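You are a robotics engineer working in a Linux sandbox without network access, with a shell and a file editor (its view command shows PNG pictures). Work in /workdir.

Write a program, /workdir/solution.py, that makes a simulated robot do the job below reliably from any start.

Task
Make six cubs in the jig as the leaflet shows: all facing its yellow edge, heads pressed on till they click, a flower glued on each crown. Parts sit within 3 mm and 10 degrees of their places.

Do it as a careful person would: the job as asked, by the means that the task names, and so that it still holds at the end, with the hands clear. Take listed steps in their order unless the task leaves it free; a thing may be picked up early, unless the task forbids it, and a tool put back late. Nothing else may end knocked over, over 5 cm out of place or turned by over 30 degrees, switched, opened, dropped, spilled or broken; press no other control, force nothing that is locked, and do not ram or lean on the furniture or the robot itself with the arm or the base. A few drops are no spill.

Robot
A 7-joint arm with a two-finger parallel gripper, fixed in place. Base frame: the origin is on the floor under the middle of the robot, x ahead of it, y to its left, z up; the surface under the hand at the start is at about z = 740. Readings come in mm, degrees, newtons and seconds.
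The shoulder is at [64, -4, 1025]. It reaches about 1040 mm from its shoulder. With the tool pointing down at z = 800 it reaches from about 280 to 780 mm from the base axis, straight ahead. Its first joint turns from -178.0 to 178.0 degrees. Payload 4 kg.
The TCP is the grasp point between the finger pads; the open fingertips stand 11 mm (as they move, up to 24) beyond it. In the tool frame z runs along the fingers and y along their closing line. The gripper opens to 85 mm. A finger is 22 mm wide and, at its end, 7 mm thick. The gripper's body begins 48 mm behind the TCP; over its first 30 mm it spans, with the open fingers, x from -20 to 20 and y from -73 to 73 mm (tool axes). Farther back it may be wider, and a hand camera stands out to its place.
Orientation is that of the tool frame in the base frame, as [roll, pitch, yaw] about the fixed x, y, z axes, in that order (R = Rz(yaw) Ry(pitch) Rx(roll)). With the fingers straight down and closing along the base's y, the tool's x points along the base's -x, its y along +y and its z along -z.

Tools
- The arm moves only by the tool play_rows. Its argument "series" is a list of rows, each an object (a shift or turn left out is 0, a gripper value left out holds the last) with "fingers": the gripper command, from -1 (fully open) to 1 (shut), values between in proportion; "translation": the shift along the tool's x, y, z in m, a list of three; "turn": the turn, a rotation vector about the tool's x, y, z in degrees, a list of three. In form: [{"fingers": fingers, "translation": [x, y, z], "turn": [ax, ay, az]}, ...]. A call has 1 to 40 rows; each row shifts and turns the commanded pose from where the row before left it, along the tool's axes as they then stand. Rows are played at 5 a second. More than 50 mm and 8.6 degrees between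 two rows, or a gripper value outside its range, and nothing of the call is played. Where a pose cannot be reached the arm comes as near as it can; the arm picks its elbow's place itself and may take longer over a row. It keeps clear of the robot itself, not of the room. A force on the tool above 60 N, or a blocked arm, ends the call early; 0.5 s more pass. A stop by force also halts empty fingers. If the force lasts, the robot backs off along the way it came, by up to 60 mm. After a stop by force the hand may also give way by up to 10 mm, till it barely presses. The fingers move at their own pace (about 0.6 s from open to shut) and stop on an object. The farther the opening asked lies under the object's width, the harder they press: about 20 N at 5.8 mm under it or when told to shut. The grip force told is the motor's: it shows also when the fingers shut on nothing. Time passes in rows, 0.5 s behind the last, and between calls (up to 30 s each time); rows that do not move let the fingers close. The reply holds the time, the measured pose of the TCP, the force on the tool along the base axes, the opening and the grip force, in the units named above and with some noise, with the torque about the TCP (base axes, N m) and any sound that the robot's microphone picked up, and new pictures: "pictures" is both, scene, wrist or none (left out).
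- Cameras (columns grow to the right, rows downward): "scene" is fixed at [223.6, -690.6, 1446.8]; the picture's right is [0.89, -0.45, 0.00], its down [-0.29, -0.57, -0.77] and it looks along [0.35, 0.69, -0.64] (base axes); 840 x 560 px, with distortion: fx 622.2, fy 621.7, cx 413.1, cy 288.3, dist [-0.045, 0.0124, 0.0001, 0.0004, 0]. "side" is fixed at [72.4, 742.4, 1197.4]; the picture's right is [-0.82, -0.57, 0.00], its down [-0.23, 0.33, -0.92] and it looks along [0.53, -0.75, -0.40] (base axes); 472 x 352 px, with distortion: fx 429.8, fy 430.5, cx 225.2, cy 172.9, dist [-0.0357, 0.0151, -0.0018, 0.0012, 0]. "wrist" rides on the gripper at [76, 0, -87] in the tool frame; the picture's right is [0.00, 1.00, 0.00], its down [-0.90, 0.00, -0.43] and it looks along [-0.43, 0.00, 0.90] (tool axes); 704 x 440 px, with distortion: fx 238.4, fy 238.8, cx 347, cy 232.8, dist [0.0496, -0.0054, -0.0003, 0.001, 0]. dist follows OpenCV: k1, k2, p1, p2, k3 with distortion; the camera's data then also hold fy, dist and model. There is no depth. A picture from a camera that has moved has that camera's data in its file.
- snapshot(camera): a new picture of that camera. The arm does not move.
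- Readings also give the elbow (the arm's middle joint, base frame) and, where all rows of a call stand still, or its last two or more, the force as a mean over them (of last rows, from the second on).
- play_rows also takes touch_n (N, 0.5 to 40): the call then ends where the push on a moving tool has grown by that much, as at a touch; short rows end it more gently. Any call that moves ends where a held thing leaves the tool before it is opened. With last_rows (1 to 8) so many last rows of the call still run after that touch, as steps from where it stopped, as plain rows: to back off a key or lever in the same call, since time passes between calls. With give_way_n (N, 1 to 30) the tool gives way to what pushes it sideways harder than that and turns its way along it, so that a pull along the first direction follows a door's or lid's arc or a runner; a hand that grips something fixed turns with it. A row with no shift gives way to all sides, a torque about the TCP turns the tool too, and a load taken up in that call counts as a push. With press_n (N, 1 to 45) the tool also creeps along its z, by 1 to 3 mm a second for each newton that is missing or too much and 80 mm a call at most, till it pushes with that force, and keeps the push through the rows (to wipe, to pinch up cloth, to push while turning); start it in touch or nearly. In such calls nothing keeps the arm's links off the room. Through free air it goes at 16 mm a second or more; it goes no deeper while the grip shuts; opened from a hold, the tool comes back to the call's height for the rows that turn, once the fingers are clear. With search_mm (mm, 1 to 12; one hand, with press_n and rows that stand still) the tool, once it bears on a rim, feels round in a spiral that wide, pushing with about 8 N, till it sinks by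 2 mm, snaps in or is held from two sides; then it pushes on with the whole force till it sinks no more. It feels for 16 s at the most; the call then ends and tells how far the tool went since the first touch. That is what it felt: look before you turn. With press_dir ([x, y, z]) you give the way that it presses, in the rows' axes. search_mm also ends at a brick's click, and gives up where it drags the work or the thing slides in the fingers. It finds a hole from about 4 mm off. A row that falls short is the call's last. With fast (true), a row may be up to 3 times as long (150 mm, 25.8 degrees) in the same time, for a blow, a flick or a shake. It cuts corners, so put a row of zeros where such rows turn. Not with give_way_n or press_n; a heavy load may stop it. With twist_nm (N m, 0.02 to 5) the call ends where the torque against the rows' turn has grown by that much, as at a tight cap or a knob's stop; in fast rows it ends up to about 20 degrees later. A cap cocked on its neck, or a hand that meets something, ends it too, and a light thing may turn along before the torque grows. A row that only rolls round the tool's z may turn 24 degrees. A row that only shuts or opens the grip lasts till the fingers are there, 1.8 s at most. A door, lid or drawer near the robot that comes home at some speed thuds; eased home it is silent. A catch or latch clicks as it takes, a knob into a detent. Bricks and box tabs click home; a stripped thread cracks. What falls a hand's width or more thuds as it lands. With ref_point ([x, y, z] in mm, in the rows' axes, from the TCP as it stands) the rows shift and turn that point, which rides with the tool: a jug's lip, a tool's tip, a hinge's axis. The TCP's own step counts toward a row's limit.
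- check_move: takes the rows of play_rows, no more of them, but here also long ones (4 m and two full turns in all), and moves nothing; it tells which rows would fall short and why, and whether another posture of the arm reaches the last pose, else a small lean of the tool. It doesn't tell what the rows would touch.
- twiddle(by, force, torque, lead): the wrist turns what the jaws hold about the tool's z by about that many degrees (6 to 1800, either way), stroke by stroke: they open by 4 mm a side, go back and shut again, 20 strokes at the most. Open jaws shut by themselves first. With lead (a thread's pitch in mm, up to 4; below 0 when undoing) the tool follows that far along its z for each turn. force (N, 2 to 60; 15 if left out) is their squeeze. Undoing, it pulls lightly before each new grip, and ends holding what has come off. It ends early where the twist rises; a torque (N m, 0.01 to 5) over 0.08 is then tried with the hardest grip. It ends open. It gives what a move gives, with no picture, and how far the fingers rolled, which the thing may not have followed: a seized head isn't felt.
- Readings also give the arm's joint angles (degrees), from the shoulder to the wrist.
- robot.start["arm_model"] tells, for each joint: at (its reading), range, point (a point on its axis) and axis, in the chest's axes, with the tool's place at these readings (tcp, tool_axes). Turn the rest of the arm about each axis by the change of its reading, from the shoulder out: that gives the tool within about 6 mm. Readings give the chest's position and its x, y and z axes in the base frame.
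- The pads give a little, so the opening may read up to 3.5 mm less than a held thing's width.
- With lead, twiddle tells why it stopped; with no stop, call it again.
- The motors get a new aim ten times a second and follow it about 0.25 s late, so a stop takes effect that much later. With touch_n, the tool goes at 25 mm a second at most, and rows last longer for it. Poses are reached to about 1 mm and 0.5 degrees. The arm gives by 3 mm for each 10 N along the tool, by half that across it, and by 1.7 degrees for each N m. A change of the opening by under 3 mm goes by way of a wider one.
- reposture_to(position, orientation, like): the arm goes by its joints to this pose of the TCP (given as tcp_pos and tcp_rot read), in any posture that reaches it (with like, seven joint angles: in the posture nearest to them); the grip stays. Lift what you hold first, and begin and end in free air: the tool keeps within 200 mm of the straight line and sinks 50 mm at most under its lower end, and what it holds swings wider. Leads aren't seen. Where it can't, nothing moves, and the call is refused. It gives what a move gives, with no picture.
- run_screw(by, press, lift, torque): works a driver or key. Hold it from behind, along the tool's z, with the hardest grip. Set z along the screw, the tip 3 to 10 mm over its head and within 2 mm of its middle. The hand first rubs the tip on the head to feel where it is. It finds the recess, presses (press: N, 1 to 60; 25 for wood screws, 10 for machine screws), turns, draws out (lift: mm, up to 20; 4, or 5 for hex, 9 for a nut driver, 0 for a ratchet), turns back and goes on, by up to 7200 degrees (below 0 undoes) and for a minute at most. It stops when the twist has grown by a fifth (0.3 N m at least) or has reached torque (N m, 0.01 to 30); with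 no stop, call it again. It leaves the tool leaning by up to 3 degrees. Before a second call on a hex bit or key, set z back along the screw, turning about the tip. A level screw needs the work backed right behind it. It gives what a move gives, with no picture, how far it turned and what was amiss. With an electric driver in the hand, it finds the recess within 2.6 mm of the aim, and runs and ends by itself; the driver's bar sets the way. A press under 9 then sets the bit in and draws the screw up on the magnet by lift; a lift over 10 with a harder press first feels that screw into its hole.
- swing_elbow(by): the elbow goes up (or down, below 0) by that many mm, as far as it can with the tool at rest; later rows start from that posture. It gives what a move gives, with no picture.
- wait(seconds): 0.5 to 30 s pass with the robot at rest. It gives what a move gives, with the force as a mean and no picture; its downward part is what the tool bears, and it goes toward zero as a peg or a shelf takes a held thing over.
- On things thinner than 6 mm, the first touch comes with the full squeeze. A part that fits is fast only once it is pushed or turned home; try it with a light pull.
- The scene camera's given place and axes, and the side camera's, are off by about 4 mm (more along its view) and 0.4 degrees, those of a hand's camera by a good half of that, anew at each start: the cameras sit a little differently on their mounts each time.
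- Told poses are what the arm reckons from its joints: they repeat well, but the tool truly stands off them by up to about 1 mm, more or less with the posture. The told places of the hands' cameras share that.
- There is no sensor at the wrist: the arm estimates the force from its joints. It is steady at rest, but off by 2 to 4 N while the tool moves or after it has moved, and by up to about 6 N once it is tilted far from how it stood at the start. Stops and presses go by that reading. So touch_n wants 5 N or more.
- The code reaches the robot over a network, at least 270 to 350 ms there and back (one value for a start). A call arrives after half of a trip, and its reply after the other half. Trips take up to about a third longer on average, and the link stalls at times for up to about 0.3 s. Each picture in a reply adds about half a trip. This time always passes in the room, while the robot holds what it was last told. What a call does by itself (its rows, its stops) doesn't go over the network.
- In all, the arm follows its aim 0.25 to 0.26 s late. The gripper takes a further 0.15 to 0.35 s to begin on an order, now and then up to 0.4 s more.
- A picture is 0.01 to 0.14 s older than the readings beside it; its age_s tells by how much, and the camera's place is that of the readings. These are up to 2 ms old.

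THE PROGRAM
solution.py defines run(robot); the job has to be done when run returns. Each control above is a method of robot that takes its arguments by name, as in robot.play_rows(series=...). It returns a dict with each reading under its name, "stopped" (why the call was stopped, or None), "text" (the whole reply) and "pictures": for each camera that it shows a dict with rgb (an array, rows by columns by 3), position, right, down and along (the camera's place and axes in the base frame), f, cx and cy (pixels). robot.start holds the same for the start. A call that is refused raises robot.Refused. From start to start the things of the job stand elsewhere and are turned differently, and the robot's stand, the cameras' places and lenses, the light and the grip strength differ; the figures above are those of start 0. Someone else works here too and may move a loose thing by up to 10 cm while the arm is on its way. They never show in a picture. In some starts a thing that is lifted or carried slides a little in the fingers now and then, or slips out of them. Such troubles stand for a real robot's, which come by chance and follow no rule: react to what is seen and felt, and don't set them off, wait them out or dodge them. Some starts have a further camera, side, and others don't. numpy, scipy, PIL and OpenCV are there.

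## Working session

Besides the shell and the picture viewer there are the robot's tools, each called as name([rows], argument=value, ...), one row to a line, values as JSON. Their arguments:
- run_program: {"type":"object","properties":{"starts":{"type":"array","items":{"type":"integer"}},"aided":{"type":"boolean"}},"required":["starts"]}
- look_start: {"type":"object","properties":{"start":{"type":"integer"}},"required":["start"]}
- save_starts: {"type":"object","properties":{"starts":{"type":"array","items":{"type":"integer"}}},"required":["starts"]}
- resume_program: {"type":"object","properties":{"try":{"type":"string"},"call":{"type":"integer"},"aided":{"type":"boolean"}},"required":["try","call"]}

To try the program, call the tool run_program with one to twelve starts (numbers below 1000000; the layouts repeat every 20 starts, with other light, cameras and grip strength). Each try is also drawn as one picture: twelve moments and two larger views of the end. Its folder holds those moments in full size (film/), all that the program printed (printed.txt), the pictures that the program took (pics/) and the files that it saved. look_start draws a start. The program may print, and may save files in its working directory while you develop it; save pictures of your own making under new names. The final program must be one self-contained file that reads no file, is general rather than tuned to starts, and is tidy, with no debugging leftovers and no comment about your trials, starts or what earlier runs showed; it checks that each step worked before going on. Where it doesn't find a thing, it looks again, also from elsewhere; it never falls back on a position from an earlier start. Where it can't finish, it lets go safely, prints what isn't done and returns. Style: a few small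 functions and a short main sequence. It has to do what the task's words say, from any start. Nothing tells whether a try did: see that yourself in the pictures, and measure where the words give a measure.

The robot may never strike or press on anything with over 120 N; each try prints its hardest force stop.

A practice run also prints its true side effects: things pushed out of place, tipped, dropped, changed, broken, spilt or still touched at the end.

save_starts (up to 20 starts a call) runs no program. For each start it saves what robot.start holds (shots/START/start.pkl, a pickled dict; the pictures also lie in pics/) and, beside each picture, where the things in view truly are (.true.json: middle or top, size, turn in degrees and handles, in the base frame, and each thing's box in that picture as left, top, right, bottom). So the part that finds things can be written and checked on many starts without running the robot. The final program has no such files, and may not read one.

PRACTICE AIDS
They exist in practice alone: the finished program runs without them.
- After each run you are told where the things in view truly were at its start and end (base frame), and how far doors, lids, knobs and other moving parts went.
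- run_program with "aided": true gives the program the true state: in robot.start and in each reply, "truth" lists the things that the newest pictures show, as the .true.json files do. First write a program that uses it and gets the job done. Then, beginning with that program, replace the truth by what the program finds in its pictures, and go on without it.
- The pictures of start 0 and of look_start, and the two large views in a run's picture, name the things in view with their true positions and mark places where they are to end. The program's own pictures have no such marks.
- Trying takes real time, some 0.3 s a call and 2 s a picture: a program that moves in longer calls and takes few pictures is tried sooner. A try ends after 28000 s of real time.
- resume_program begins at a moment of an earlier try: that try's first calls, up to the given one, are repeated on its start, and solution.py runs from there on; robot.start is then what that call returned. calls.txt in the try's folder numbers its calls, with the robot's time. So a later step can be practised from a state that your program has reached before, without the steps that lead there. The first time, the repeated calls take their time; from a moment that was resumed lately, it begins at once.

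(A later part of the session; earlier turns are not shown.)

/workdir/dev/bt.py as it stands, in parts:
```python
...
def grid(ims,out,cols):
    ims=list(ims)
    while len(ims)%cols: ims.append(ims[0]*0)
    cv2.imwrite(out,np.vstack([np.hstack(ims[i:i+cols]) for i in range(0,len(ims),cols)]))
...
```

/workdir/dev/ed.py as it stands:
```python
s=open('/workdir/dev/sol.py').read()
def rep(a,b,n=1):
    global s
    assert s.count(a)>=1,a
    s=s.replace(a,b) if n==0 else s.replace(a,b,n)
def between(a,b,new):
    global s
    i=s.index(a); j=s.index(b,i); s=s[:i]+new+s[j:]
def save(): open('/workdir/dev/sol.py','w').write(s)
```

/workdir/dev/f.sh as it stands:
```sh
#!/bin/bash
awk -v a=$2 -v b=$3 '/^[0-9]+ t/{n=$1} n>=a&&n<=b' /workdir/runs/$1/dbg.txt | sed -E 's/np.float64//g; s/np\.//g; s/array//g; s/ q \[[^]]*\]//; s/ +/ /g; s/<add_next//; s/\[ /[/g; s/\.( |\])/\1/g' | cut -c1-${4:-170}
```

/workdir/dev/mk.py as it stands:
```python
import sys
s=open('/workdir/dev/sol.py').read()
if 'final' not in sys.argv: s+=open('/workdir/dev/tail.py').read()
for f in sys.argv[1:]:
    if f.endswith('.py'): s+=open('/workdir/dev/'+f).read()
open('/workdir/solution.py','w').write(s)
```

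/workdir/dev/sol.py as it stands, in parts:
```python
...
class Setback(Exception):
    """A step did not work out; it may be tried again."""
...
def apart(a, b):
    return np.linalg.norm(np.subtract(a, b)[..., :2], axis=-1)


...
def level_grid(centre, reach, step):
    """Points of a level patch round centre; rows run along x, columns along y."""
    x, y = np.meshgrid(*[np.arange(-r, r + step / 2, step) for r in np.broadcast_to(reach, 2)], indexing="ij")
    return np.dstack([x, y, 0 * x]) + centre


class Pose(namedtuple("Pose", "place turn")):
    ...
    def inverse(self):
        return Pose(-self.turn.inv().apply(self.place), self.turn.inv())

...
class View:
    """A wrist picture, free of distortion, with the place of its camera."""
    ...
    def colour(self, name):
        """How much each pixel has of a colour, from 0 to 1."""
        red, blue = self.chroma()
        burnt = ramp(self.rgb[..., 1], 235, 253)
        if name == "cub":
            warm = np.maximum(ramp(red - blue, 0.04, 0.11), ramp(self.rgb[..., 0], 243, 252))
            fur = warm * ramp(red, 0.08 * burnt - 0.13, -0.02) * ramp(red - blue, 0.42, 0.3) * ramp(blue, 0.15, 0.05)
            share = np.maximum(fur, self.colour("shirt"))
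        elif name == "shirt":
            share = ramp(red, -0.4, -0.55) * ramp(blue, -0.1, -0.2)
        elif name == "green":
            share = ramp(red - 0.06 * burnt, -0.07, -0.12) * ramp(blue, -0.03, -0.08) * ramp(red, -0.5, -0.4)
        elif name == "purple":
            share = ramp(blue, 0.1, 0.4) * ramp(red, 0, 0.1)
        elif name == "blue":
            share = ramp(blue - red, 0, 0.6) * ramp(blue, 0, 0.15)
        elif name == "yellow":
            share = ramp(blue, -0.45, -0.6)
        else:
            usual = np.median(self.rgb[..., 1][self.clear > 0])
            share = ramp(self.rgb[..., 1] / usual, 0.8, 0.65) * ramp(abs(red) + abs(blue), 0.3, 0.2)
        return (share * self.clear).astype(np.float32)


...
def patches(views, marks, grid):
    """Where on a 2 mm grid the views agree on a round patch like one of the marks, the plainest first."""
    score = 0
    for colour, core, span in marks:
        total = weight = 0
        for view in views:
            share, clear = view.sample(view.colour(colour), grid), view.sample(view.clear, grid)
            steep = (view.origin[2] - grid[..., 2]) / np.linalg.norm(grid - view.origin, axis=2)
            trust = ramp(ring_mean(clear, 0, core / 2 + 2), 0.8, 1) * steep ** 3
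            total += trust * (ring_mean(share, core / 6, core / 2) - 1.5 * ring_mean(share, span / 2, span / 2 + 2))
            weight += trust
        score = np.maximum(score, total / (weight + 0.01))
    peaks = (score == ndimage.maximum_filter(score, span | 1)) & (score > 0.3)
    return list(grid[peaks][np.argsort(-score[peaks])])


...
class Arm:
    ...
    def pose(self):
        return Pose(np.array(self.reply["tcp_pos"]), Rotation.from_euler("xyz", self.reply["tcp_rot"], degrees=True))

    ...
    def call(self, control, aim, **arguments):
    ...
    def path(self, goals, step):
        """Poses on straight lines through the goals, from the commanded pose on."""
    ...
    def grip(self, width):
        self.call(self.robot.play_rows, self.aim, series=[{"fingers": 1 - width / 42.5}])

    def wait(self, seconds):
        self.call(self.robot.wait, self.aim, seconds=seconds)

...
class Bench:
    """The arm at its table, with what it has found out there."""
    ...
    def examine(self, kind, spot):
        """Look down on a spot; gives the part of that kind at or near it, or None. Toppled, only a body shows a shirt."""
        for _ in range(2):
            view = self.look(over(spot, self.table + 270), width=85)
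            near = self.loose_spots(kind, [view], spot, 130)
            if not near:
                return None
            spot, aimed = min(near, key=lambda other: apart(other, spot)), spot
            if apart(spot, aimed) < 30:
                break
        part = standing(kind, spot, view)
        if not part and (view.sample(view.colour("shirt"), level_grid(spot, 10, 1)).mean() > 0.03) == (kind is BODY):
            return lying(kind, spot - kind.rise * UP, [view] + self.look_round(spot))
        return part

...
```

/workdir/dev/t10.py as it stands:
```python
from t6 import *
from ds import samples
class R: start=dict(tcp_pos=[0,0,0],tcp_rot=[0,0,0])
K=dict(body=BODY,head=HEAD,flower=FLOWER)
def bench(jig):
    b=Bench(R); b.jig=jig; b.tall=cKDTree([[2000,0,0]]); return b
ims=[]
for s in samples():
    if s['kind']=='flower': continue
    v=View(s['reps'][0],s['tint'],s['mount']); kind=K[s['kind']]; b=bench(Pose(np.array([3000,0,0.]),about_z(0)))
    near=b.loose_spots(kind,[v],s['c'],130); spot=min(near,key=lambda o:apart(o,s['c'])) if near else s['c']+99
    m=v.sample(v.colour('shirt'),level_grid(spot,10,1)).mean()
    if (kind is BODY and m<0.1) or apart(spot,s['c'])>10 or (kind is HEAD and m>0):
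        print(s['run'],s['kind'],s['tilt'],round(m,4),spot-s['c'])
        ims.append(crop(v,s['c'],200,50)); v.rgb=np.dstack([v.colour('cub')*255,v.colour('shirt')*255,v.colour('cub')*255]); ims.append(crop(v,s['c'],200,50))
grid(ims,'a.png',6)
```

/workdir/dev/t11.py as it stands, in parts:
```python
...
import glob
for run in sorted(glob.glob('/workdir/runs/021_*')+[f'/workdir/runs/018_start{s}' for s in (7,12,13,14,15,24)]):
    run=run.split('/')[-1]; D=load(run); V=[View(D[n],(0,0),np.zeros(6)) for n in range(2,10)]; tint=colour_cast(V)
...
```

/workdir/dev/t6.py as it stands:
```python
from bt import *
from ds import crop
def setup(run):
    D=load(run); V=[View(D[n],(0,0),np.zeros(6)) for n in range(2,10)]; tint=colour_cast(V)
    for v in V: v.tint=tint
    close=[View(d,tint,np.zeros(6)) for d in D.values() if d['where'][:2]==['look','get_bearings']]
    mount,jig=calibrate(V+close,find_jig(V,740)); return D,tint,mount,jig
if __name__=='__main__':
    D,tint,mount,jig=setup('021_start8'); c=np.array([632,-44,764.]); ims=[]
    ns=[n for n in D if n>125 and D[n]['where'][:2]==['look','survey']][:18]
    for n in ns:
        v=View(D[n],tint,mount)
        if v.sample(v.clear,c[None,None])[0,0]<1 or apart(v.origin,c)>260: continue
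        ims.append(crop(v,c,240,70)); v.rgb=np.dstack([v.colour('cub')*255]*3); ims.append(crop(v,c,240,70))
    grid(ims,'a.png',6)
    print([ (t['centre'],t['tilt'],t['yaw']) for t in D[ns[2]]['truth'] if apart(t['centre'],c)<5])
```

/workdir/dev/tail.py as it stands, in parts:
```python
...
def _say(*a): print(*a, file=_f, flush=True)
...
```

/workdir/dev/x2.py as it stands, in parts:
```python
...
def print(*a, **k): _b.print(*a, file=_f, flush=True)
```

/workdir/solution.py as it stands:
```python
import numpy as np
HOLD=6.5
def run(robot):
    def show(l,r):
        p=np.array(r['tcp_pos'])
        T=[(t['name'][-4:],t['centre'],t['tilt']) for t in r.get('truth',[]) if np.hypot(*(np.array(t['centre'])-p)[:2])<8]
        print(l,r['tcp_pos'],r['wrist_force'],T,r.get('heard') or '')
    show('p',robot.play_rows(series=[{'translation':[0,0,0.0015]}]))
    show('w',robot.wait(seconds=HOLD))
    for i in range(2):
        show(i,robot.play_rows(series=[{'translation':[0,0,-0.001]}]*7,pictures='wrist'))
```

```bash
cd /workdir/dev; cat > t12.py <<'EOF'
from t6 import *
import glob,types
src=open('sol.py').read().replace("return list(grid[peaks][np.argsort(-score[peaks])])","return sorted(zip(score[peaks],map(tuple,grid[peaks])),reverse=True)")
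def mod(s):
    m=types.ModuleType('m'); exec(s,m.__dict__); return m
M=[mod(src),mod(src.replace("243, 252","222, 234"))]
for run in sorted(glob.glob('/workdir/runs/021_*')+[f'/workdir/runs/018_start{s}' for s in (7,12,13,14,15,24)]):
    run=run.split('/')[-1]; D,tint,mount,jig=setup(run); T={}
    for d in D.values():
        if d['n']<14:
            for t in d['truth']: T[tuple(t['centre'])]=t['name'][-4:]
    line=run[4:].ljust(8)
    for m in M:
        V=[m.View(D[n],tint,mount) for n in range(2,10)]
        for kind in (m.BODY,m.HEAD):
            P=m.patches(V,kind.marks,level_grid([580,0,742+kind.rise],(380,660),2))
            hit=[any(k==kind.name and apart(c,p)<9 for c,k in T.items()) for _,p in P]
            tr=[s for (s,_),h in zip(P,hit) if h]; fa=[s for (s,_),h in zip(P,hit) if not h]
            line+=f" | {kind.name} {len(tr)}/{sum(k==kind.name for k in T.values())} min {min(tr or [0]):.2f} false {max(fa or [0]):.2f} n{len(fa):2d}"
    print(line)
EOF
python t12.py
```

```text
start12  | body 6/6 min 0.77 false 0.51 n18 | head 4/4 min 0.55 false 0.73 n12 | body 6/6 min 0.78 false 0.51 n20 | head 4/4 min 0.61 false 0.73 n12
start13  | body 6/6 min 0.70 false 0.49 n20 | head 4/4 min 0.92 false 0.93 n12 | body 6/6 min 0.70 false 0.49 n24 | head 4/4 min 0.91 false 0.93 n12
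start14  | body 6/6 min 0.63 false 0.59 n19 | head 4/4 min 0.52 false 0.78 n19 | body 6/6 min 0.70 false 0.59 n18 | head 4/4 min 0.70 false 0.83 n19
start15  | body 6/6 min 0.70 false 0.44 n17 | head 4/4 min 0.61 false 0.92 n11 | body 6/6 min 0.78 false 0.43 n15 | head 4/4 min 0.72 false 0.99 n10
start24  | body 6/6 min 0.61 false 0.53 n20 | head 4/4 min 0.69 false 0.72 n11 | body 6/6 min 0.61 false 0.53 n19 | head 4/4 min 0.68 false 0.71 n11
start7   | body 6/6 min 0.74 false 0.48 n20 | head 4/4 min 0.58 false 0.72 n11 | body 6/6 min 0.76 false 0.48 n22 | head 4/4 min 0.77 false 0.86 n14
start10  | body 6/6 min 0.68 false 0.53 n17 | head 4/4 min 0.82 false 0.93 n12 | body 6/6 min 0.68 false 0.53 n18 | head 4/4 min 0.81 false 0.93 n12
start11  | body 6/6 min 0.77 false 0.53 n22 | head 5/5 min 0.70 false 0.80 n16 | body 6/6 min 0.79 false 0.53 n21 | head 5/5 min 0.78 false 0.80 n16
start16  | body 6/6 min 0.76 false 0.40 n15 | head 4/4 min 0.85 false 0.79 n10 | body 6/6 min 0.77 false 0.51 n17 | head 4/4 min 0.84 false 0.76 n11
start17  | body 6/6 min 0.78 false 0.44 n21 | head 4/4 min 0.79 false 0.93 n12 | body 6/6 min 0.78 false 0.44 n23 | head 4/4 min 0.76 false 0.92 n12
start18  | body 6/6 min 0.66 false 0.48 n21 | head 4/4 min 0.52 false 0.64 n16 | body 6/6 min 0.72 false 0.45 n22 | head 4/4 min 0.76 false 0.77 n16
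start8   | body 6/6 min 0.61 false 0.44 n20 | head 3/4 min 0.40 false 0.55 n14 | body 6/6 min 0.68 false 0.51 n18 | head 3/4 min 0.66 false 0.69 n15
```

```bash
cd /workdir/dev; cat > e4.py <<'EOF'
from ed import *
rep("243, 252","220, 232")
rep('level_grid(spot, 10, 1)).mean() > 0.03)','level_grid(spot, 13, 1)).mean() > 0.01)')
save()
EOF
python e4.py; cat > x4.py <<'EOF'

# ---- practice drops
import builtins as _b
def print(*a, **k): _b.print(*a, file=_f, flush=True)
_carry, _move = Bench.carry, Arm.move
_R = {}
def _c(self, hand, **o):
    rng = _R.setdefault('rng', np.random.default_rng(int(abs(self.jig.place[1]) * 100)))
    if self.target and rng.random() < 0.3: self.arm.sabotage = min(rng.uniform(0.1, 1.25), 1); _R['kind'] = self.held[0].name
    return _carry(self, hand, **o)
def _m(self, *goals, **o):
    f, self.sabotage = getattr(self, 'sabotage', None), None
    if f is None: return _move(self, *goals, **o)
    poses = self.path(goals, o.get('step', 45)); poses += poses[-1:] * 3
    k = int(f * (len(poses) - 5)); poses = poses[:k + 5]
    rows = [{"translation": (s / 1000).tolist(), "turn": t.as_rotvec(degrees=True).tolist()} for s, t in (a.inverse() * b for a, b in zip(poses, poses[1:]))]
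    rows[k]['fingers'] = 1 - (self.width + 8) / 42.5
    self.call(self.robot.play_rows, poses[-1], series=rows[:40])
    self.wait(1); self.grip(0)
    _say('DROP', _R['kind'], round(f, 2), self.pose.place)
    raise Setback('dropped')
Bench.carry, Arm.move = _c, _m
EOF
python mk.py x4.py; python - <<'EOF'
import runpy,os
os.chdir('/tmp/dry'); g=runpy.run_path('/workdir/solution.py'); print('ok')
EOF
python t10.py
```

```text
ok
10 body 49 0.0132 [ 0. -2. -1.]
16 body 71 0.0157 [-4.  2.  1.]
17 body 71 0.0919 [-2. -2.  1.]
8 body 131 0.043 [-6.  0.  5.]
8 head 77 0.0 [-16. -24.  -1.]
```

run_program(starts=[0,1,2,3,4,5,6,8,9,19], aided=true)

```text
start 0: the program ran to its end; ended at 1267 s after 519 calls; force stops 0; side effects: none; picture: runs/025_start0/film.png
truly, at the start (base frame, mm): large cub body middle [703.0, 250.0, 759.0], turned -179.0 degrees; large flower middle [729.0, -33.0, 748.0], turned 48.0 degrees; large cub body middle [806.0, 329.0, 755.0], turned 12.0 degrees; large flower middle [789.0, 209.0, 744.0], turned -137.0 degrees; large cub body middle [547.0, 348.0, 755.0], turned -67.0 degrees; large flower middle [839.0, 104.0, 744.0], turned 167.0 degrees; large cub body middle [530.0, 422.0, 755.0], turned -16.0 degrees; large flower middle [448.0, 151.0, 744.0], turned -120.0 degrees; large cub body middle [610.0, 178.0, 755.0], turned 19.0 degrees; large flower middle [785.0, 273.0, 744.0], turned 130.0 degrees; large cub body middle [514.0, 92.0, 755.0], turned -94.0 degrees; large flower middle [417.0, -120.0, 744.0], turned 51.0 degrees; large cub head middle [493.0, -100.0, 754.0], turned -122.0 degrees; large cub head middle [645.0, -414.0, 754.0], turned -38.0 degrees; large cub head middle [710.0, -146.0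, 758.0], turned 49.0 degrees; large cub head middle [620.0, -189.0, 758.0], turned 56.0 degrees
truly, at the end (base frame, mm): large cub body middle [593.0, -24.0, 769.0], turned -89.0 degrees; large flower middle [729.0, -33.0, 748.0], turned 48.0 degrees; large cub body middle [593.0, 104.0, 769.0], turned -91.0 degrees; large flower middle [789.0, 209.0, 744.0], turned -137.0 degrees; large cub body middle [655.0, -24.0, 769.0], turned -88.0 degrees; large flower middle [839.0, 104.0, 744.0], turned 167.0 degrees; large cub body middle [655.0, 104.0, 769.0], turned -91.0 degrees; large flower middle [448.0, 151.0, 744.0], turned -120.0 degrees; large cub body middle [656.0, 40.0, 769.0], turned -91.0 degrees; large flower middle [785.0, 273.0, 744.0], turned 130.0 degrees; large cub body middle [593.0, 40.0, 769.0], turned -88.0 degrees; large flower middle [417.0, -120.0, 744.0], turned 51.0 degrees; large cub head middle [593.0, 104.0, 791.0], turned -91.0 degrees; large cub head middle [655.0, -24.0, 791.0], turned -89.0 degrees; large cub head middle [593.0, 40.0, 791.0], turned -89.0 degrees; large cub head middle [593.0, -24.0, 791.0], turned -90.0 degrees

start 1: the program ran to its end; ended at 2468 s after 884 calls; force stops 0; side effects: none; picture: runs/025_start1/film.png
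truly, at the start (base frame, mm): large cub body middle [807.0, 148.0, 755.0], turned 54.0 degrees; large flower middle [714.0, -148.0, 748.0], turned -82.0 degrees; large cub body middle [719.0, 60.0, 755.0], turned 48.0 degrees; large cub body middle [664.0, 294.0, 755.0], turned 42.0 degrees; large flower middle [734.0, 118.0, 744.0], turned -62.0 degrees; large cub body middle [484.0, 56.0, 755.0], turned -142.0 degrees; large flower middle [786.0, 50.0, 744.0], turned 10.0 degrees; large cub body middle [547.0, 200.0, 759.0], turned 178.0 degrees; large flower middle [646.0, -120.0, 744.0], turned 14.0 degrees; large cub body middle [438.0, 122.0, 755.0], turned 51.0 degrees; large flower middle [791.0, -115.0, 744.0], turned -170.0 degrees; large cub head middle [388.0, -427.0, 754.0], turned 51.0 degrees; large cub head middle [781.0, -482.0, 754.0], turned 47.0 degrees; large cub head middle [517.0, -564.0, 754.0], turned -94.0 degrees; large cub head middle [548.0, -432.0, 758.0], turned 106.0 degrees; large cub head middle [649.0, -412.0, 758.0], turned -160.0 degrees
truly, at the end (base frame, mm): large cub body middle [543.0, -174.0, 769.0], turned -90.0 degrees; large flower middle [606.0, -111.0, 809.0], turned -90.0 degrees; large cub body middle [543.0, -109.0, 769.0], turned -90.0 degrees; large flower middle [606.0, -47.0, 809.0], turned -162.0 degrees; large cub body middle [543.0, -46.0, 769.0], turned -91.0 degrees; large flower middle [544.0, -174.0, 809.0], turned -90.0 degrees; large cub body middle [605.0, -175.0, 769.0], turned -90.0 degrees; large flower middle [544.0, -109.0, 809.0], turned -18.0 degrees; large cub body middle [605.0, -111.0, 769.0], turned -89.0 degrees; large flower middle [606.0, -174.0, 809.0], turned -18.0 degrees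; large cub body middle [605.0, -45.0, 769.0], turned -90.0 degrees; large flower middle [543.0, -46.0, 809.0], turned 125.0 degrees; large cub head middle [543.0, -109.0, 791.0], turned -89.0 degrees; large cub head middle [542.0, -46.0, 791.0], turned -91.0 degrees; large cub head middle [542.0, -174.0, 791.0], turned -89.0 degrees; large cub head middle [604.0, -175.0, 791.0], turned -91.0 degrees

start 2: the program ran to its end; ended at 2159 s after 793 calls; force stops 19, the hardest at 72 N; side effects: none; picture: runs/025_start2/film.png
truly, at the start (base frame, mm): large cub body middle [716.0, 315.0, 755.0], turned -99.0 degrees; large flower middle [646.0, -29.0, 744.0], turned -81.0 degrees; large cub body middle [487.0, 239.0, 755.0], turned 114.0 degrees; large flower middle [648.0, -84.0, 744.0], turned 145.0 degrees; large cub body middle [604.0, 301.0, 759.0], turned -126.0 degrees; large flower middle [417.0, 7.0, 744.0], turned 56.0 degrees; large cub body middle [433.0, 270.0, 755.0], turned -42.0 degrees; large flower middle [694.0, 29.0, 748.0], turned 90.0 degrees; large cub body middle [481.0, 137.0, 755.0], turned 139.0 degrees; large flower middle [783.0, 58.0, 744.0], turned -175.0 degrees; large cub body middle [725.0, 158.0, 755.0], turned 179.0 degrees; large flower middle [485.0, -90.0, 744.0], turned -51.0 degrees; large cub head middle [420.0, -151.0, 754.0], turned -169.0 degrees; large cub head middle [471.0, -280.0, 754.0], turned -43.0 degrees; large cub head middle [491.0, -460.0, 754.0], turned 0.0 degrees; large cub head middle [608.0, -235.0, 758.0], turned 103.0 degrees
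truly, at the end (base frame, mm): large cub body middle [605.0, 54.0, 769.0], turned -89.0 degrees; large flower middle [646.0, -29.0, 744.0], turned -81.0 degrees; large cub body middle [426.0, -21.0, 755.0], turned -113.0 degrees; large flower middle [427.0, -18.0, 795.0], turned 106.0 degrees; large cub body middle [543.0, -74.0, 769.0], turned -89.0 degrees; large flower middle [545.0, 54.0, 809.0], turned -162.0 degrees; large cub body middle [543.0, 54.0, 769.0], turned -91.0 degrees; large flower middle [607.0, -75.0, 809.0], turned 54.0 degrees; large cub body middle [605.0, -75.0, 769.0], turned -90.0 degrees; large flower middle [544.0, -74.0, 809.0], turned -90.0 degrees; large cub body middle [503.0, -9.0, 763.0], turned -91.0 degrees; large flower middle [465.0, -7.0, 750.0], turned -139.0 degrees; large cub head middle [542.0, 54.0, 791.0], turned -91.0 degrees; large cub head middle [483.0, -8.0, 755.0], turned -91.0 degrees; large cub head middle [542.0, -74.0, 791.0], turned -89.0 degrees; large cub head middle [426.0, -21.0, 777.0], turned -112.0 degrees

start 3: the program ran to its end; ended at 4627 s after 1322 calls; force stops 0; side effects: none; picture: runs/025_start3/film.png
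truly, at the start (base frame, mm): large cub body middle [549.0, 292.0, 759.0], turned -32.0 degrees; large flower middle [738.0, 225.0, 744.0], turned -31.0 degrees; large cub body middle [763.0, 294.0, 755.0], turned -112.0 degrees; large flower middle [651.0, 66.0, 744.0], turned -132.0 degrees; large cub body middle [386.0, 416.0, 755.0], turned 164.0 degrees; large flower middle [448.0, -46.0, 744.0], turned -158.0 degrees; large cub body middle [652.0, 302.0, 759.0], turned 3.0 degrees; large flower middle [550.0, 164.0, 744.0], turned -160.0 degrees; large cub body middle [591.0, 445.0, 755.0], turned -118.0 degrees; large flower middle [363.0, 96.0, 744.0], turned -27.0 degrees; large cub body middle [662.0, 367.0, 759.0], turned -86.0 degrees; large flower middle [417.0, -5.0, 744.0], turned 102.0 degrees; large cub head middle [620.0, -227.0, 758.0], turned 68.0 degrees; large cub head middle [405.0, -254.0, 754.0], turned 83.0 degrees; large cub head middle [608.0, -377.0, 754.0], turned 9.0 degrees; large cub head middle [669.0, -292.0, 758.0], turned 164.0 degrees
truly, at the end (base frame, mm): large cub body middle [606.0, 40.0, 769.0], turned -89.0 degrees; large flower middle [544.0, 105.0, 809.0], turned -17.0 degrees; large cub body middle [605.0, -24.0, 769.0], turned -91.0 degrees; large flower middle [651.0, 66.0, 744.0], turned -132.0 degrees; large cub body middle [543.0, -24.0, 769.0], turned -88.0 degrees; large flower middle [546.0, 77.0, 800.0], turned -169.0 degrees; large cub body middle [543.0, 48.0, 773.0], turned -92.0 degrees; large flower middle [550.0, 164.0, 744.0], turned -160.0 degrees; large cub body middle [543.0, 104.0, 769.0], turned -90.0 degrees; large flower middle [545.0, -24.0, 809.0], turned -16.0 degrees; large cub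 body middle [605.0, 104.0, 769.0], turned -91.0 degrees; large flower middle [424.0, -4.0, 744.0], turned -115.0 degrees; large cub head middle [543.0, 64.0, 787.0], turned -92.0 degrees; large cub head middle [605.0, -24.0, 791.0], turned -90.0 degrees; large cub head middle [543.0, -24.0, 791.0], turned -88.0 degrees; large cub head middle [605.0, 104.0, 791.0], turned -91.0 degrees

start 4: the program ran to its end; ended at 1072 s after 404 calls; force stops 19, the hardest at 69 N; side effects: none; picture: runs/025_start4/film.png
truly, at the start (base frame, mm): large cub body middle [767.0, 139.0, 755.0], turned -148.0 degrees; large flower middle [458.0, 103.0, 744.0], turned -167.0 degrees; large cub body middle [401.0, -86.0, 755.0], turned -36.0 degrees; large flower middle [459.0, -285.0, 744.0], turned -122.0 degrees; large cub body middle [559.0, 221.0, 759.0], turned -24.0 degrees; large flower middle [735.0, -107.0, 748.0], turned 60.0 degrees; large cub body middle [664.0, 324.0, 755.0], turned 144.0 degrees; large flower middle [455.0, -89.0, 744.0], turned -164.0 degrees; large cub body middle [469.0, 24.0, 755.0], turned 160.0 degrees; large flower middle [779.0, -435.0, 744.0], turned -2.0 degrees; large cub body middle [584.0, 108.0, 759.0], turned -165.0 degrees; large flower middle [742.0, 62.0, 744.0], turned 3.0 degrees; large cub head middle [400.0, -312.0, 754.0], turned -146.0 degrees; large cub head middle [635.0, -366.0, 758.0], turned 132.0 degrees; large cub head middle [676.0, -512.0, 754.0], turned -71.0 degrees; large cub head middle [642.0, -304.0, 758.0], turned -86.0 degrees
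truly, at the end (base frame, mm): large cub body middle [425.0, -178.0, 755.0], turned -96.0 degrees; large flower middle [543.0, -110.0, 809.0], turned -162.0 degrees; large cub body middle [543.0, -110.0, 769.0], turned -89.0 degrees; large flower middle [544.0, -173.0, 809.0], turned -90.0 degrees; large cub body middle [605.0, -46.0, 769.0], turned -90.0 degrees; large flower middle [735.0, -107.0, 748.0], turned 60.0 degrees; large cub body middle [544.0, -173.0, 769.0], turned -90.0 degrees; large flower middle [455.0, -89.0, 744.0], turned -164.0 degrees; large cub body middle [606.0, -110.0, 769.0], turned -90.0 degrees; large flower middle [426.0, -178.0, 795.0], turned -95.0 degrees; large cub body middle [605.0, -174.0, 769.0], turned -91.0 degrees; large flower middle [742.0, 62.0, 744.0], turned 3.0 degrees; large cub head middle [543.0, -173.0, 791.0], turned -91.0 degrees; large cub head middle [605.0, -46.0, 791.0], turned -91.0 degrees; large cub head middle [605.0, -174.0, 791.0], turned -91.0 degrees; large cub head middle [542.0, -110.0, 791.0], turned -90.0 degrees

start 5: the program ran to its end; ended at 1677 s after 591 calls; force stops 0; side effects: none; picture: runs/025_start5/film.png
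truly, at the start (base frame, mm): large cub body middle [470.0, 279.0, 755.0], turned -51.0 degrees; large flower middle [791.0, 251.0, 744.0], turned -78.0 degrees; large cub body middle [456.0, 165.0, 755.0], turned -96.0 degrees; large flower middle [650.0, 120.0, 744.0], turned 7.0 degrees; large cub body middle [752.0, 391.0, 755.0], turned -13.0 degrees; large flower middle [511.0, 218.0, 744.0], turned -55.0 degrees; large cub body middle [609.0, 224.0, 755.0], turned 152.0 degrees; large flower middle [658.0, -28.0, 744.0], turned -54.0 degrees; large cub body middle [611.0, 377.0, 759.0], turned 145.0 degrees; large flower middle [720.0, 174.0, 748.0], turned 13.0 degrees; large cub body middle [775.0, 470.0, 755.0], turned 174.0 degrees; large flower middle [687.0, 221.0, 744.0], turned 52.0 degrees; large cub head middle [551.0, -361.0, 754.0], turned 142.0 degrees; large cub head middle [612.0, -192.0, 758.0], turned 17.0 degrees; large cub head middle [547.0, -106.0, 758.0], turned 39.0 degrees; large cub head middle [624.0, -376.0, 754.0], turned -11.0 degrees
truly, at the end (base frame, mm): large cub body middle [543.0, 89.0, 769.0], turned -90.0 degrees; large flower middle [544.0, 154.0, 809.0], turned -163.0 degrees; large cub body middle [605.0, 90.0, 769.0], turned -91.0 degrees; large flower middle [605.0, 90.0, 809.0], turned -18.0 degrees; large cub body middle [543.0, 154.0, 769.0], turned -89.0 degrees; large flower middle [606.0, 27.0, 809.0], turned -162.0 degrees; large cub body middle [605.0, 27.0, 769.0], turned -90.0 degrees; large flower middle [544.0, 90.0, 809.0], turned -90.0 degrees; large cub body middle [543.0, 26.0, 769.0], turned -89.0 degrees; large flower middle [544.0, 25.0, 809.0], turned -18.0 degrees; large cub body middle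 [605.0, 154.0, 769.0], turned -89.0 degrees; large flower middle [606.0, 154.0, 809.0], turned 55.0 degrees; large cub head middle [542.0, 89.0, 791.0], turned -90.0 degrees; large cub head middle [604.0, 27.0, 791.0], turned -90.0 degrees; large cub head middle [604.0, 154.0, 791.0], turned -89.0 degrees; large cub head middle [542.0, 154.0, 791.0], turned -90.0 degrees

start 6: the program ran to its end; ended at 1686 s after 553 calls; force stops 0; side effects: none; picture: runs/025_start6/film.png
truly, at the start (base frame, mm): large cub body middle [454.0, 52.0, 755.0], turned 165.0 degrees; large flower middle [445.0, 180.0, 744.0], turned 136.0 degrees; large cub body middle [383.0, 387.0, 755.0], turned 148.0 degrees; large flower middle [398.0, 93.0, 744.0], turned -148.0 degrees; large cub body middle [761.0, 322.0, 755.0], turned -168.0 degrees; large flower middle [781.0, 27.0, 744.0], turned 15.0 degrees; large cub body middle [363.0, 197.0, 755.0], turned -129.0 degrees; large flower middle [692.0, -22.0, 748.0], turned 160.0 degrees; large cub body middle [656.0, 255.0, 759.0], turned 50.0 degrees; large flower middle [649.0, 166.0, 744.0], turned -99.0 degrees; large cub body middle [743.0, 374.0, 755.0], turned -67.0 degrees; large flower middle [741.0, 228.0, 744.0], turned -173.0 degrees; large cub head middle [483.0, -356.0, 754.0], turned -81.0 degrees; large cub head middle [665.0, -159.0, 758.0], turned -69.0 degrees; large cub head middle [579.0, -144.0, 758.0], turned -137.0 degrees; large cub head middle [653.0, -225.0, 758.0], turned 83.0 degrees
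truly, at the end (base frame, mm): large cub body middle [605.0, 104.0, 772.0], turned -61.0 degrees; large flower middle [445.0, 180.0, 744.0], turned 136.0 degrees; large cub body middle [543.0, 104.0, 769.0], turned -90.0 degrees; large flower middle [398.0, 93.0, 744.0], turned -148.0 degrees; large cub body middle [543.0, 39.0, 769.0], turned -90.0 degrees; large flower middle [781.0, 27.0, 744.0], turned 15.0 degrees; large cub body middle [543.0, -25.0, 769.0], turned -90.0 degrees; large flower middle [692.0, -22.0, 748.0], turned 160.0 degrees; large cub body middle [605.0, 40.0, 769.0], turned -92.0 degrees; large flower middle [649.0, 166.0, 744.0], turned -99.0 degrees; large cub body middle [606.0, -25.0, 769.0], turned -90.0 degrees; large flower middle [741.0, 228.0, 744.0], turned -173.0 degrees; large cub head middle [483.0, -356.0, 754.0], turned -81.0 degrees; large cub head middle [665.0, -159.0, 758.0], turned -69.0 degrees; large cub head middle [579.0, -144.0, 758.0], turned -137.0 degrees; large cub head middle [653.0, -225.0, 758.0], turned 83.0 degrees

start 8: the program ran to its end; ended at 3102 s after 1031 calls; force stops 0; side effects: none; picture: runs/025_start8/film.png
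truly, at the start (base frame, mm): large cub body middle [525.0, 261.0, 759.0], turned 110.0 degrees; large flower middle [647.0, -29.0, 744.0], turned 9.0 degrees; large cub body middle [677.0, 170.0, 755.0], turned 131.0 degrees; large flower middle [661.0, -94.0, 744.0], turned -84.0 degrees; large cub body middle [660.0, 398.0, 755.0], turned -174.0 degrees; large flower middle [428.0, -15.0, 744.0], turned 174.0 degrees; large cub body middle [612.0, 145.0, 755.0], turned 163.0 degrees; large flower middle [488.0, -22.0, 744.0], turned -75.0 degrees; large cub body middle [463.0, 247.0, 759.0], turned 116.0 degrees; large flower middle [767.0, 168.0, 744.0], turned -149.0 degrees; large cub body middle [609.0, 409.0, 755.0], turned -80.0 degrees; large flower middle [788.0, -107.0, 744.0], turned -164.0 degrees; large cub head middle [396.0, -327.0, 754.0], turned -35.0 degrees; large cub head middle [815.0, -338.0, 754.0], turned -91.0 degrees; large cub head middle [662.0, -188.0, 758.0], turned -134.0 degrees; large cub head middle [407.0, -126.0, 754.0], turned 75.0 degrees
truly, at the end (base frame, mm): large cub body middle [605.0, -11.0, 769.0], turned -90.0 degrees; large flower middle [606.0, 54.0, 809.0], turned -90.0 degrees; large cub body middle [543.0, 54.0, 769.0], turned -90.0 degrees; large flower middle [543.0, 54.0, 809.0], turned -91.0 degrees; large cub body middle [605.0, -75.0, 769.0], turned -90.0 degrees; large flower middle [543.0, -74.0, 809.0], turned -163.0 degrees; large cub body middle [605.0, 55.0, 769.0], turned -90.0 degrees; large flower middle [606.0, -74.0, 809.0], turned -91.0 degrees; large cub body middle [543.0, -10.0, 769.0], turned -91.0 degrees; large flower middle [544.0, -10.0, 809.0], turned -162.0 degrees; large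 cub body middle [543.0, -74.0, 769.0], turned -89.0 degrees; large flower middle [606.0, -10.0, 809.0], turned -18.0 degrees; large cub head middle [604.0, -11.0, 791.0], turned -90.0 degrees; large cub head middle [543.0, -74.0, 791.0], turned -91.0 degrees; large cub head middle [604.0, 55.0, 791.0], turned -90.0 degrees; large cub head middle [604.0, -75.0, 791.0], turned -91.0 degrees

start 9: the program ran to its end; ended at 5120 s after 1476 calls; force stops 0; side effects: none; picture: runs/025_start9/film.png
truly, at the start (base frame, mm): large cub body middle [715.0, 274.0, 755.0], turned -117.0 degrees; large flower middle [717.0, -17.0, 748.0], turned -60.0 degrees; large cub body middle [593.0, 29.0, 755.0], turned 135.0 degrees; large flower middle [746.0, 59.0, 744.0], turned -35.0 degrees; large cub body middle [743.0, 116.0, 755.0], turned -54.0 degrees; large flower middle [737.0, -175.0, 748.0], turned -113.0 degrees; large cub body middle [646.0, 301.0, 755.0], turned -38.0 degrees; large flower middle [646.0, -54.0, 744.0], turned 171.0 degrees; large cub body middle [438.0, 161.0, 755.0], turned 72.0 degrees; large flower middle [482.0, -142.0, 744.0], turned -4.0 degrees; large cub body middle [520.0, 26.0, 755.0], turned -162.0 degrees; large flower middle [791.0, -67.0, 744.0], turned 72.0 degrees; large cub head middle [585.0, -342.0, 758.0], turned 115.0 degrees; large cub head middle [430.0, -497.0, 754.0], turned 16.0 degrees; large cub head middle [398.0, -140.0, 754.0], turned -72.0 degrees; large cub head middle [670.0, -348.0, 758.0], turned -32.0 degrees
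truly, at the end (base frame, mm): large cub body middle [543.0, -47.0, 769.0], turned -90.0 degrees; large flower middle [605.0, -174.0, 809.0], turned -91.0 degrees; large cub body middle [605.0, -110.0, 769.0], turned -91.0 degrees; large flower middle [544.0, -109.0, 809.0], turned -18.0 degrees; large cub body middle [605.0, -173.0, 769.0], turned -89.0 degrees; large flower middle [417.0, -62.0, 744.0], turned 169.0 degrees; large cub body middle [543.0, -175.0, 769.0], turned -90.0 degrees; large flower middle [646.0, -54.0, 744.0], turned 171.0 degrees; large cub body middle [543.0, -110.0, 769.0], turned -89.0 degrees; large flower middle [544.0, -175.0, 809.0], turned -91.0 degrees; large cub body middle [605.0, -46.0, 769.0], turned -89.0 degrees; large flower middle [544.0, -46.0, 809.0], turned -17.0 degrees; large cub head middle [542.0, -110.0, 791.0], turned -88.0 degrees; large cub head middle [542.0, -175.0, 791.0], turned -90.0 degrees; large cub head middle [604.0, -173.0, 791.0], turned -90.0 degrees; large cub head middle [542.0, -47.0, 791.0], turned -90.0 degrees

start 19: the program ran to its end; ended at 1325 s after 444 calls; force stops 0; side effects: none; picture: runs/025_start19/film.png
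truly, at the start (base frame, mm): large cub body middle [369.0, 279.0, 755.0], turned -163.0 degrees; large flower middle [652.0, 250.0, 744.0], turned -107.0 degrees; large cub body middle [668.0, 354.0, 759.0], turned -33.0 degrees; large flower middle [648.0, 199.0, 744.0], turned 127.0 degrees; large cub body middle [441.0, 524.0, 755.0], turned -35.0 degrees; large flower middle [735.0, 222.0, 748.0], turned 14.0 degrees; large cub body middle [557.0, 341.0, 759.0], turned -156.0 degrees; large flower middle [654.0, 94.0, 744.0], turned 76.0 degrees; large cub body middle [363.0, 345.0, 755.0], turned -127.0 degrees; large flower middle [737.0, 330.0, 744.0], turned -31.0 degrees; large cub body middle [814.0, 386.0, 755.0], turned -11.0 degrees; large flower middle [785.0, 238.0, 744.0], turned -68.0 degrees; large cub head middle [525.0, -296.0, 754.0], turned 132.0 degrees; large cub head middle [375.0, -22.0, 754.0], turned 12.0 degrees; large cub head middle [563.0, -138.0, 758.0], turned -84.0 degrees; large cub head middle [593.0, -55.0, 758.0], turned 120.0 degrees
truly, at the end (base frame, mm): large cub body middle [605.0, 75.0, 769.0], turned -91.0 degrees; large flower middle [652.0, 250.0, 744.0], turned -107.0 degrees; large cub body middle [606.0, 141.0, 769.0], turned -90.0 degrees; large flower middle [648.0, 199.0, 744.0], turned 127.0 degrees; large cub body middle [544.0, 140.0, 769.0], turned -90.0 degrees; large flower middle [735.0, 222.0, 748.0], turned 14.0 degrees; large cub body middle [605.0, 203.0, 769.0], turned -90.0 degrees; large flower middle [654.0, 94.0, 744.0], turned 76.0 degrees; large cub body middle [543.0, 76.0, 769.0], turned -91.0 degrees; large flower middle [737.0, 330.0, 744.0], turned -31.0 degrees; large cub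 body middle [543.0, 204.0, 769.0], turned -90.0 degrees; large flower middle [785.0, 238.0, 744.0], turned -68.0 degrees; large cub head middle [543.0, 76.0, 791.0], turned -90.0 degrees; large cub head middle [543.0, 140.0, 791.0], turned -90.0 degrees; large cub head middle [652.0, 132.0, 756.0], turned -60.0 degrees; large cub head middle [543.0, 204.0, 791.0], turned -90.0 degrees
```

```bash
cd /workdir/dev; cat > sm.py <<'EOF'
import re,sys,glob
for f in sum([sorted(glob.glob(f'/workdir/runs/{p}/dbg.txt')) for p in sys.argv[1:]],[]):
    out=[];n=0
    for l in open(f):
        m=re.match(r'(\d+) t',l)
        if m: n=m[1]; 
        if m and 'let_go<leave' in l and 'grip' in l: out.append('+')
        elif m and 'grip<let_go<set_down' in l: out.append('s')
        elif l.startswith('DROP'): out.append(f"\n   {n}:D{l.split()[1][0]}{l.split()[2]}")
        elif 'LYING' in l:
            m=re.search(r'\]\), (\d+), np.float64\((.*?)\)',l); out.append(f"L{m[1]}/{m[2][1:]}" if m else 'L-')
        elif 'SETBACK' in l and 'dropped' not in l: out.append(f"[{n}:{l.strip()[8:].replace('the ','')[:26]}]")
        elif 'Traceback' in l or l.startswith(('Stopped','The ')): out.append('<<'+l.strip()[:40]+'>>')
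    o=[]
    for x in out:
        k=re.sub(r'\[\d+:','',x)
        if o and o[-1][2]==k and k not in '+s': o[-1][1]+=1
        else: o.append([x,1,k])
    print(f.split('/')[-2],' '.join(x+(f'x{c}' if c>1 else '') for x,c,_ in o).replace('+ ','+')[:int(__import__('os').environ.get('W',1100))])
EOF
python sm.py '025_*'
```

```text
025_start0 
   24:Db0.87 s [54:fingers missed body] 
   67:Db1 
   91:Db1 s [107:body does not go into its ] 
   111:Db0.71 s s ++
   179:Db0.29 
   202:Db0.28 s +++L71/.35 s 
   285:Db1 s 
   317:Db0.88 s ++s ++s +
   447:Dh0.2 L179/.64 [465:a place is out of arm's re]x19 <<Stopped: a place is out of the arm's rea>>
025_start1 s ++
   58:Db0.32 +++L117/.26 s +s 
   160:Dh0.8 s ++s 
   229:Dh0.69 s 
   262:Dh0.63 L55/.45 [286:stopped in row 3: held thi] s 
   318:Dh1 L108/.4 s +s +L116/.38 s L54/.55 [401:a place is out of arm's re] s ++s 
   477:Df0.45 +s +s 
   604:Df0.47 +
   676:Df0.17 s 
   729:Df0.93 s ++L34/.36 [825:something is in way round ] L0/.42 [834:something is in way round ] s +
025_start19 +
   35:Db0.34 +
   71:Db0.59 s ++s 
   136:Db0.57 L70/.34 s +
   186:Db0.51 +++
   253:Dh1 L179/.5 s L108/.47 s +s 
   323:Dh0.98 s 
   360:Dh0.64 L55/.41 [380:something is in way round ] L56/.43 [387:head is no longer where it] L56/.43 [396:something is in way round ] L54/.39 [405:something is in way round ] L58/.4 [414:something is in way round ] L55/.4 [423:something is in way round ] L57/.43 [432:something is in way round ] L56/.43 [441:something is in way round ] <<Stopped: something is in the way round t>>
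025_start2 +s ++
   67:Db1 L169/.22 s ++s ++s 
   177:Dh1 s +[223:head did not click] s [237:stopped in row 10: held th] 
   260:Dh0.76 L55/.44 s ++L115/.51 s +s +s +
   435:Df0.21 
   476:Df0.23 +
   547:Df1 +s 
   631:Df0.67 [651:fingers missed flower]x2 s +s 
   744:Df1 [754:spot is not clear] [756:stopped in row 8: force on] [758:stopped in row 14: force o] [760:stopped in row 17: force o] [762:stopped in row 20: force o] [764:stopped in row 10: force o] [766:stopped in row 8: force on] [768:stopped in row 18: force o] [770:stopped in row 7: force on] [772:stopped in row 17: force o] [774:stopped in row 20: force o] [776:stopped in row 14: force o] [778:stopped in row 8: force on] [780:stopped in row 7: force on] [782:stopped in row 17: force o]x2 [786:stopped in row 20: force o] [788:stopped in row 5: force on] [790:stopped in row 13: force o] <<Stopped: stopped in row 7: the force on >>
025_start3 +[31:fingers missed body] +s +s ++++s 
   162:Dh1 +
   198:Dh0.69 s ++L108/.48 s L58/.51 s 
   281:Dh0.71 L169/.44 s L59/.56 s +s +++s 
   469:Df0.61 s +
   554:Df0.65 [572:something is in way round ] L0/.51 s L179/.68 s L179/.72 s L180/.69 s L180/.74 [641:a place is out of arm's re] s L178/.7 s L179/.71 s L180/.77 s L179/.74 s L179/.75 s L180/.64 s L180/.7 s L179/.74 s [768:no good grip on a flower] L175/.7 s L179/.69 s L179/.65 s L179/.73 s L180/.7 s L179/.73 s L179/.74 s L179/.75 s [891:no good grip on a flower] L177/.77 s L180/.72 s L179/.69 s L179/.77 [945:flower is no longer where ] L179/.75 s L180/.68 s L179/.69 s L176/.75 s L178/.75 s L179/.75 s L179/.72 s L179/.75 s [1066:no good grip on a flower] L180/.74 s L179/.75 s L179/.72 s L179/.69 s L180/.67 s L178/.73 s L180/.75 s L179/.74 s [1189:no good grip on a flower] L178/.72 [1198:flower is no longer where ] L179/.73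 s L179/.68 s L179/.7 s L173/.7 s L179/.76 s L178/.75 s L177/.67 s L179/.72 s [1319:no good grip on a flower] <<Stopped: no good grip on a flower. Not d>>
025_start4 s ++s +[73:fingers missed body] ++++++s +
   184:Dh0.92 s +L47/.44 s +++s 
   353:Df1 [363:spot is not clear] [365:stopped in row 8: force on] [368:spot is not clear] [370:stopped in row 17: force o] [373:spot is not clear] [375:stopped in row 14: force o] [377:stopped in row 16: force o] [379:stopped in row 22: force o] [381:stopped in row 14: force o] [383:stopped in row 17: force o] [385:stopped in row 20: force o] [387:stopped in row 9: force on] [389:stopped in row 10: force o] [391:stopped in row 16: force o] [393:stopped in row 14: force o] [395:stopped in row 17: force o] [397:stopped in row 20: force o] [399:stopped in row 5: force on] [401:stopped in row 15: force o] <<Stopped: stopped in row 14: the force on>>
025_start5 +s 
   45:Db0.76 +s +++L117/.35 s 
   138:Db1 L119/.35 s L118/.41 s ++++++s +s +s +s ++s +s 
   528:Df0.61 s +
025_start6 
   24:Db1 [50:body does not go into its ] s +s ++s ++
   152:Db0.87 [197:no loose body is in sight]x9 <<Stopped: no loose body is in sight. Not >>
025_start8 
   24:Db0.56 s ++s [90:stopped in row 11: held th] 
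   113:Db0.22 ++[163:body does not go into its ] s 
   188:Db0.23 L165/.24 s L110/.36 s L69/.33 s +
   294:Db0.7 
   317:Db1 L114/.35 s L118/.35 s +s ++
   420:Dh0.69 L60/.52 s [460:head did not click] s +
   487:Dh1 s 
   519:Dh1 
   544:Dh0.57 L82/.39 s L42/.42 s +L- s +L-x2 s ++s 
   749:Df0.75 s +s ++s 
   918:Df0.71 L87/.4 s +L15/.54 s +
025_start9 ++s +s 
   77:Db0.41 L107/.38 s 
   116:Db0.97 L117/.35 s ++++
   206:Dh0.65 +s ++s 
   282:Dh0.28 L123/.48 s L56/.54 s +s ++s +s +s +s 
   566:Df0.59 L179/.68 s L180/.73 s L179/.77 s L179/.74 s L179/.69 s L180/.67 s L178/.72 s L179/.68 s [700:no good grip on a flower] L177/.73 s L179/.74 s L179/.75 s L180/.69 s L179/.78 s L180/.75 s L179/.75 s L179/.71 s [823:no good grip on a flower] L179/.75 s L179/.73 [847:flower is no longer where ] L179/.77 s L180/.73 s L180/.77 s L179/.66 s L179/.78 s L178/.72 s L179/.69 s L179/.72 s [968:no good grip on a flower] L180/.73 s L178/.65 s L178/.75 s L180/.72 [1022:flower is no longer where ] L179/.76 s L179/.73 s L177/.66 s L177/.7 s L180/.79 s L179/.73 s L179/.74 s L179/.76 s [1143:no good grip on a flower] L179/.72 s L180/.7 s L179/.74 s L177/.72 s L179/.72 s L176/.69 s L179/.78 s L180/.76 s [1266:no good grip on a flower] L180/.77 s L178/.7 s L179/.73 s L179/.73 s L178/.66 s L179/.74 s L179/.74 s L179/.74 s [1389:no good grip on a flower] L179/.74 s L180/.72 s L176/.76 s L179/.74 s L179/.69 s L179/.77 [1473:flower is no longer where ] <<Stoppe
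```

```bash
cd /workdir/dev; ./f.sh 025_start9 583 597 150; echo; ./f.sh 025_start4 350 366 150
```

```text
583 t1612 look<examine<find n11 [434.5 -115.9 910.3] [-180 -10 -15] F [1 -2 -1] w 85.1 0.0 
 fit standing flower [491.7 -132.7 745.8] yaw -33.2 lean 0.0 share 0.76 | true [492.0, -134.0, 744.0] yaw 74 tilt 180 err [-0.3 1.3 1.8] -35
584 t1616 look<look_round<examine n17 [490.5 -147 834.1] [180 10 -95] F [-0 -1 -2] w 85.1 0.0 
585 t1623 look<look_round<examine n28 [498.9 -117.6 833.9] [-180 10 65] F [-1 -1 -1] w 85.1 0.0 
 fit lying flower [491.6 -132.8 744 ] yaw -107.0 lean 1.4 share 0.68 | true [492.0, -134.0, 744.0] yaw 74 tilt 180 err [-0.4 1.2 -0 ] 35
 LYING flower (([491.6, -132.8, 744 ]), 179, (0.68))
 choose_grip [(([485.6, -132.9, 763.9]), (1.0), 0), False_]
586 t1636 look<take<fetch n17 [485.5 -132.5 818.6] [-180 0 1] F [1 -0 -1] w 32.5 0.1 
 fit take flower [491.6 -132.9 743.6] yaw -106.5 lean 178.6 share 0.65 | true [492.0, -134.0, 744.0] yaw 74 tilt 180 err [-0.4 1.1 -0.4] 36
587 t1637 close_in<take<fetch n1 [486 -132.2 795.5] [-180 0 2] F [-1 -0 1] w 32.5 0.0 
588 t1640 feel<take<fetch n4 [485.5 -132.4 763.1] [-180 0 2] F [-1 -0 0] w 32.5 0.1 STOP 
589 t1641 take<fetch<add_flower n1 [485 -134 764.6] [180 0 2] F [-0 -1 -1] w 32.5 0.1 
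590 t1642 grip<take<fetch n1 [485.1 -133.7 764.3] [180 0 2] F [-0 -0 -2] w 20.3 33.3 
 held ower [6.9 0.4 20.3] tilt 180 rel yaw 72
591 t1644 take<fetch<add_flower n3 [485.9 -133.7 789.3] [180 -0 2] F [0 -1 -4] w 20.3 33.2 
 held ower [7.1 0.4 20.3] tilt 180 rel yaw 72
 choose_release [(([416 , -101.2, 753.3]), (79.2), 60)]
592 t1648 carry<set_down<fetch n15 [416.1 -101.5 778 ] [180 -60 79] F [2 -1 1] w 20.3 32.6 
 held ower [7 -0.1 20.1] tilt 120 rel yaw 58
593 t1650 feel<set_down<fetch n9 [415.7 -101.9 761.6] [180 -60 79] F [2 -0 1] w 20.3 32.9 STOP 
 held ower [7.6 0.2 20.3] tilt 120 rel yaw 58
594 t1652 grip<let_go<set_down n1 [415.7 -101.8 761.6] [180 -60 79] F [2 -0 1] w 31.2 0.1 
595 t1656 look<let_go<set_down n21 [409 -135.6 781.9] [180 -60 79] F [1 -0 -0] w 31.2 0.2 
596 t1659 straighten<find<fetch n5 [409.2 -136.1 990.3] [180 -60 79] F [1 -0 -0] w 31.2 0.1 
597 t1665 reposture<straighten<find n0 [408.4 -136 989.9] [180 0 -18] F [4 1 -1] w 31.2 0.0 

350 t935 take<add_flower n3 [418.9 -172.4 788.9] [180 0 -20] F [2 1 0] w 19.6 31.1 
 held ower [1.2 0.1 20.9] tilt 0 rel yaw -162
351 t939 carry<line_up<add_flower n12 [542.9 -44.7 854.1] [180 0 -17] F [1 2 -2] w 27.5 0.0 
352 t941 wait<carry<line_up n0 [542.9 -44.7 854.1] [180 0 -17] F [1 2 -2] w 27.5 0.0 
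353 t942 grip<carry<line_up n1 [542.9 -44.7 854.1] [180 0 -17] F [1 2 -2] w 0.0 24.7 
DROP flower 1 [542.9 -44.7 854.1]
 SETBACK dropped
353: dropped
354 t944 wait<recover n0 [542.9 -44.7 854.1] [180 0 -17] F [1 2 -1] w 0.0 25.1 
355 t945 grip<recover n1 [542.9 -44.7 854.1] [180 0 -17] F [1 2 -1] w 10.1 0.2 
356 t948 look<clear_target<recover n8 [482.6 -40.1 911.1] [-180 -10 -5] F [1 0 0] w 85.1 0.1 
 fit standing flower [542.9 -45.1 809.3] yaw 36.7 lean 0.0 share 0.69 | true [544.0, -46.0, 809.0] yaw -179 tilt 1 err [-1.1 0.9 0.3] -0
357 t950 look<take<clear_target n6 [543 -44.6 885.3] [180 0 -17] F [2 1 -0] w 30.1 0.0 
 fit take flower [542.9 -45.2 809.2] yaw 36.8 lean 0.0 share 0.64 | true [544.0, -46.0, 809.0] yaw -179 tilt 1 err [-1.1 0.8 0.2] -0
358 t951 close_in<take<clear_target n1 [542.3 -44.2 861.9] [180 0 -17] F [1 0 1] w 30.1 0.1 
359 t954 feel<take<clear_target n4 [543.5 -45.8 829.7] [180 0 -17] F [2 -0 -0] w 30.1 0.1 
360 t955 grip<take<clear_target n1 [543.4 -46 829.7] [180 0 -17] F [2 -0 -1] w 19.6 30.4 
 held ower [0.6 -0.2 20.7] tilt 1 rel yaw -162
361 t957 take<clear_target<recover n3 [543.8 -45.6 855.2] [180 0 -17] F [2 1 -0] w 19.6 31.0 
 held ower [0.3 0.3 20.2] tilt 1 rel yaw -162
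 choose_release [(([420.6, -172.2, 763.4]), (-22.3), 0)]
362 t960 carry<set_down<recover n9 [423.5 -173.2 814.3] [180 -1 -22] F [-8 4 58] w 19.6 30.6 
 held ower [0.5 0.6 19.3] tilt 2 rel yaw -162
363 t961 feel<set_down<recover n9 [424.8 -174.5 814.7] [180 -1 -22] F [1 -1 7] w 19.6 30.4 stopped in row 2: the force on the tool passed its limit at
 held ower [0.9 0 19.7] tilt 1 rel yaw -162
 SETBACK the spot is not clear
363: the spot is not clear
364 t962 wait<recover n0 [424.9 -174.5 814.7] [180 -1 -22] F [1 -1 5] w 19.6 30.4 {'stops so far': '1, the hardest at 61 N'}
 held ower [0.8 0 19.7] tilt 1 rel yaw -163
 choose_release [(([420.6, -171.8, 763.4]), (22.7), 0)]
365 t965 carry<set_down<recover n8 [427.1 -173 814.9] [179 -1 23] F [1 0 4] w 19.6 31.0 stopped in row 8: the force on the tool passed its limit at {'
 held ower [0.6 0.1 19.9] tilt 1 rel yaw -163
 SETBACK stopped in row 8: the force on the tool passed its limit at 61 N (the readings are from after the stop); the commanded pose is now the measur
365: stopped in row 8: the force on the tool passed its limit at 61 N (the 
366 t967 wait<recover n0 [427.3 -173.3 814.9] [179 -1 23] F [2 0 5] w 19.6 30.7 {'stops so far': '2, the hardest at 61 N'}
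 held ower [0.5 -0.2 19.9] tilt 1 rel yaw -163
 choose_release [(([420.2, -172.6, 763.4]), (-67.3), 0)]
```

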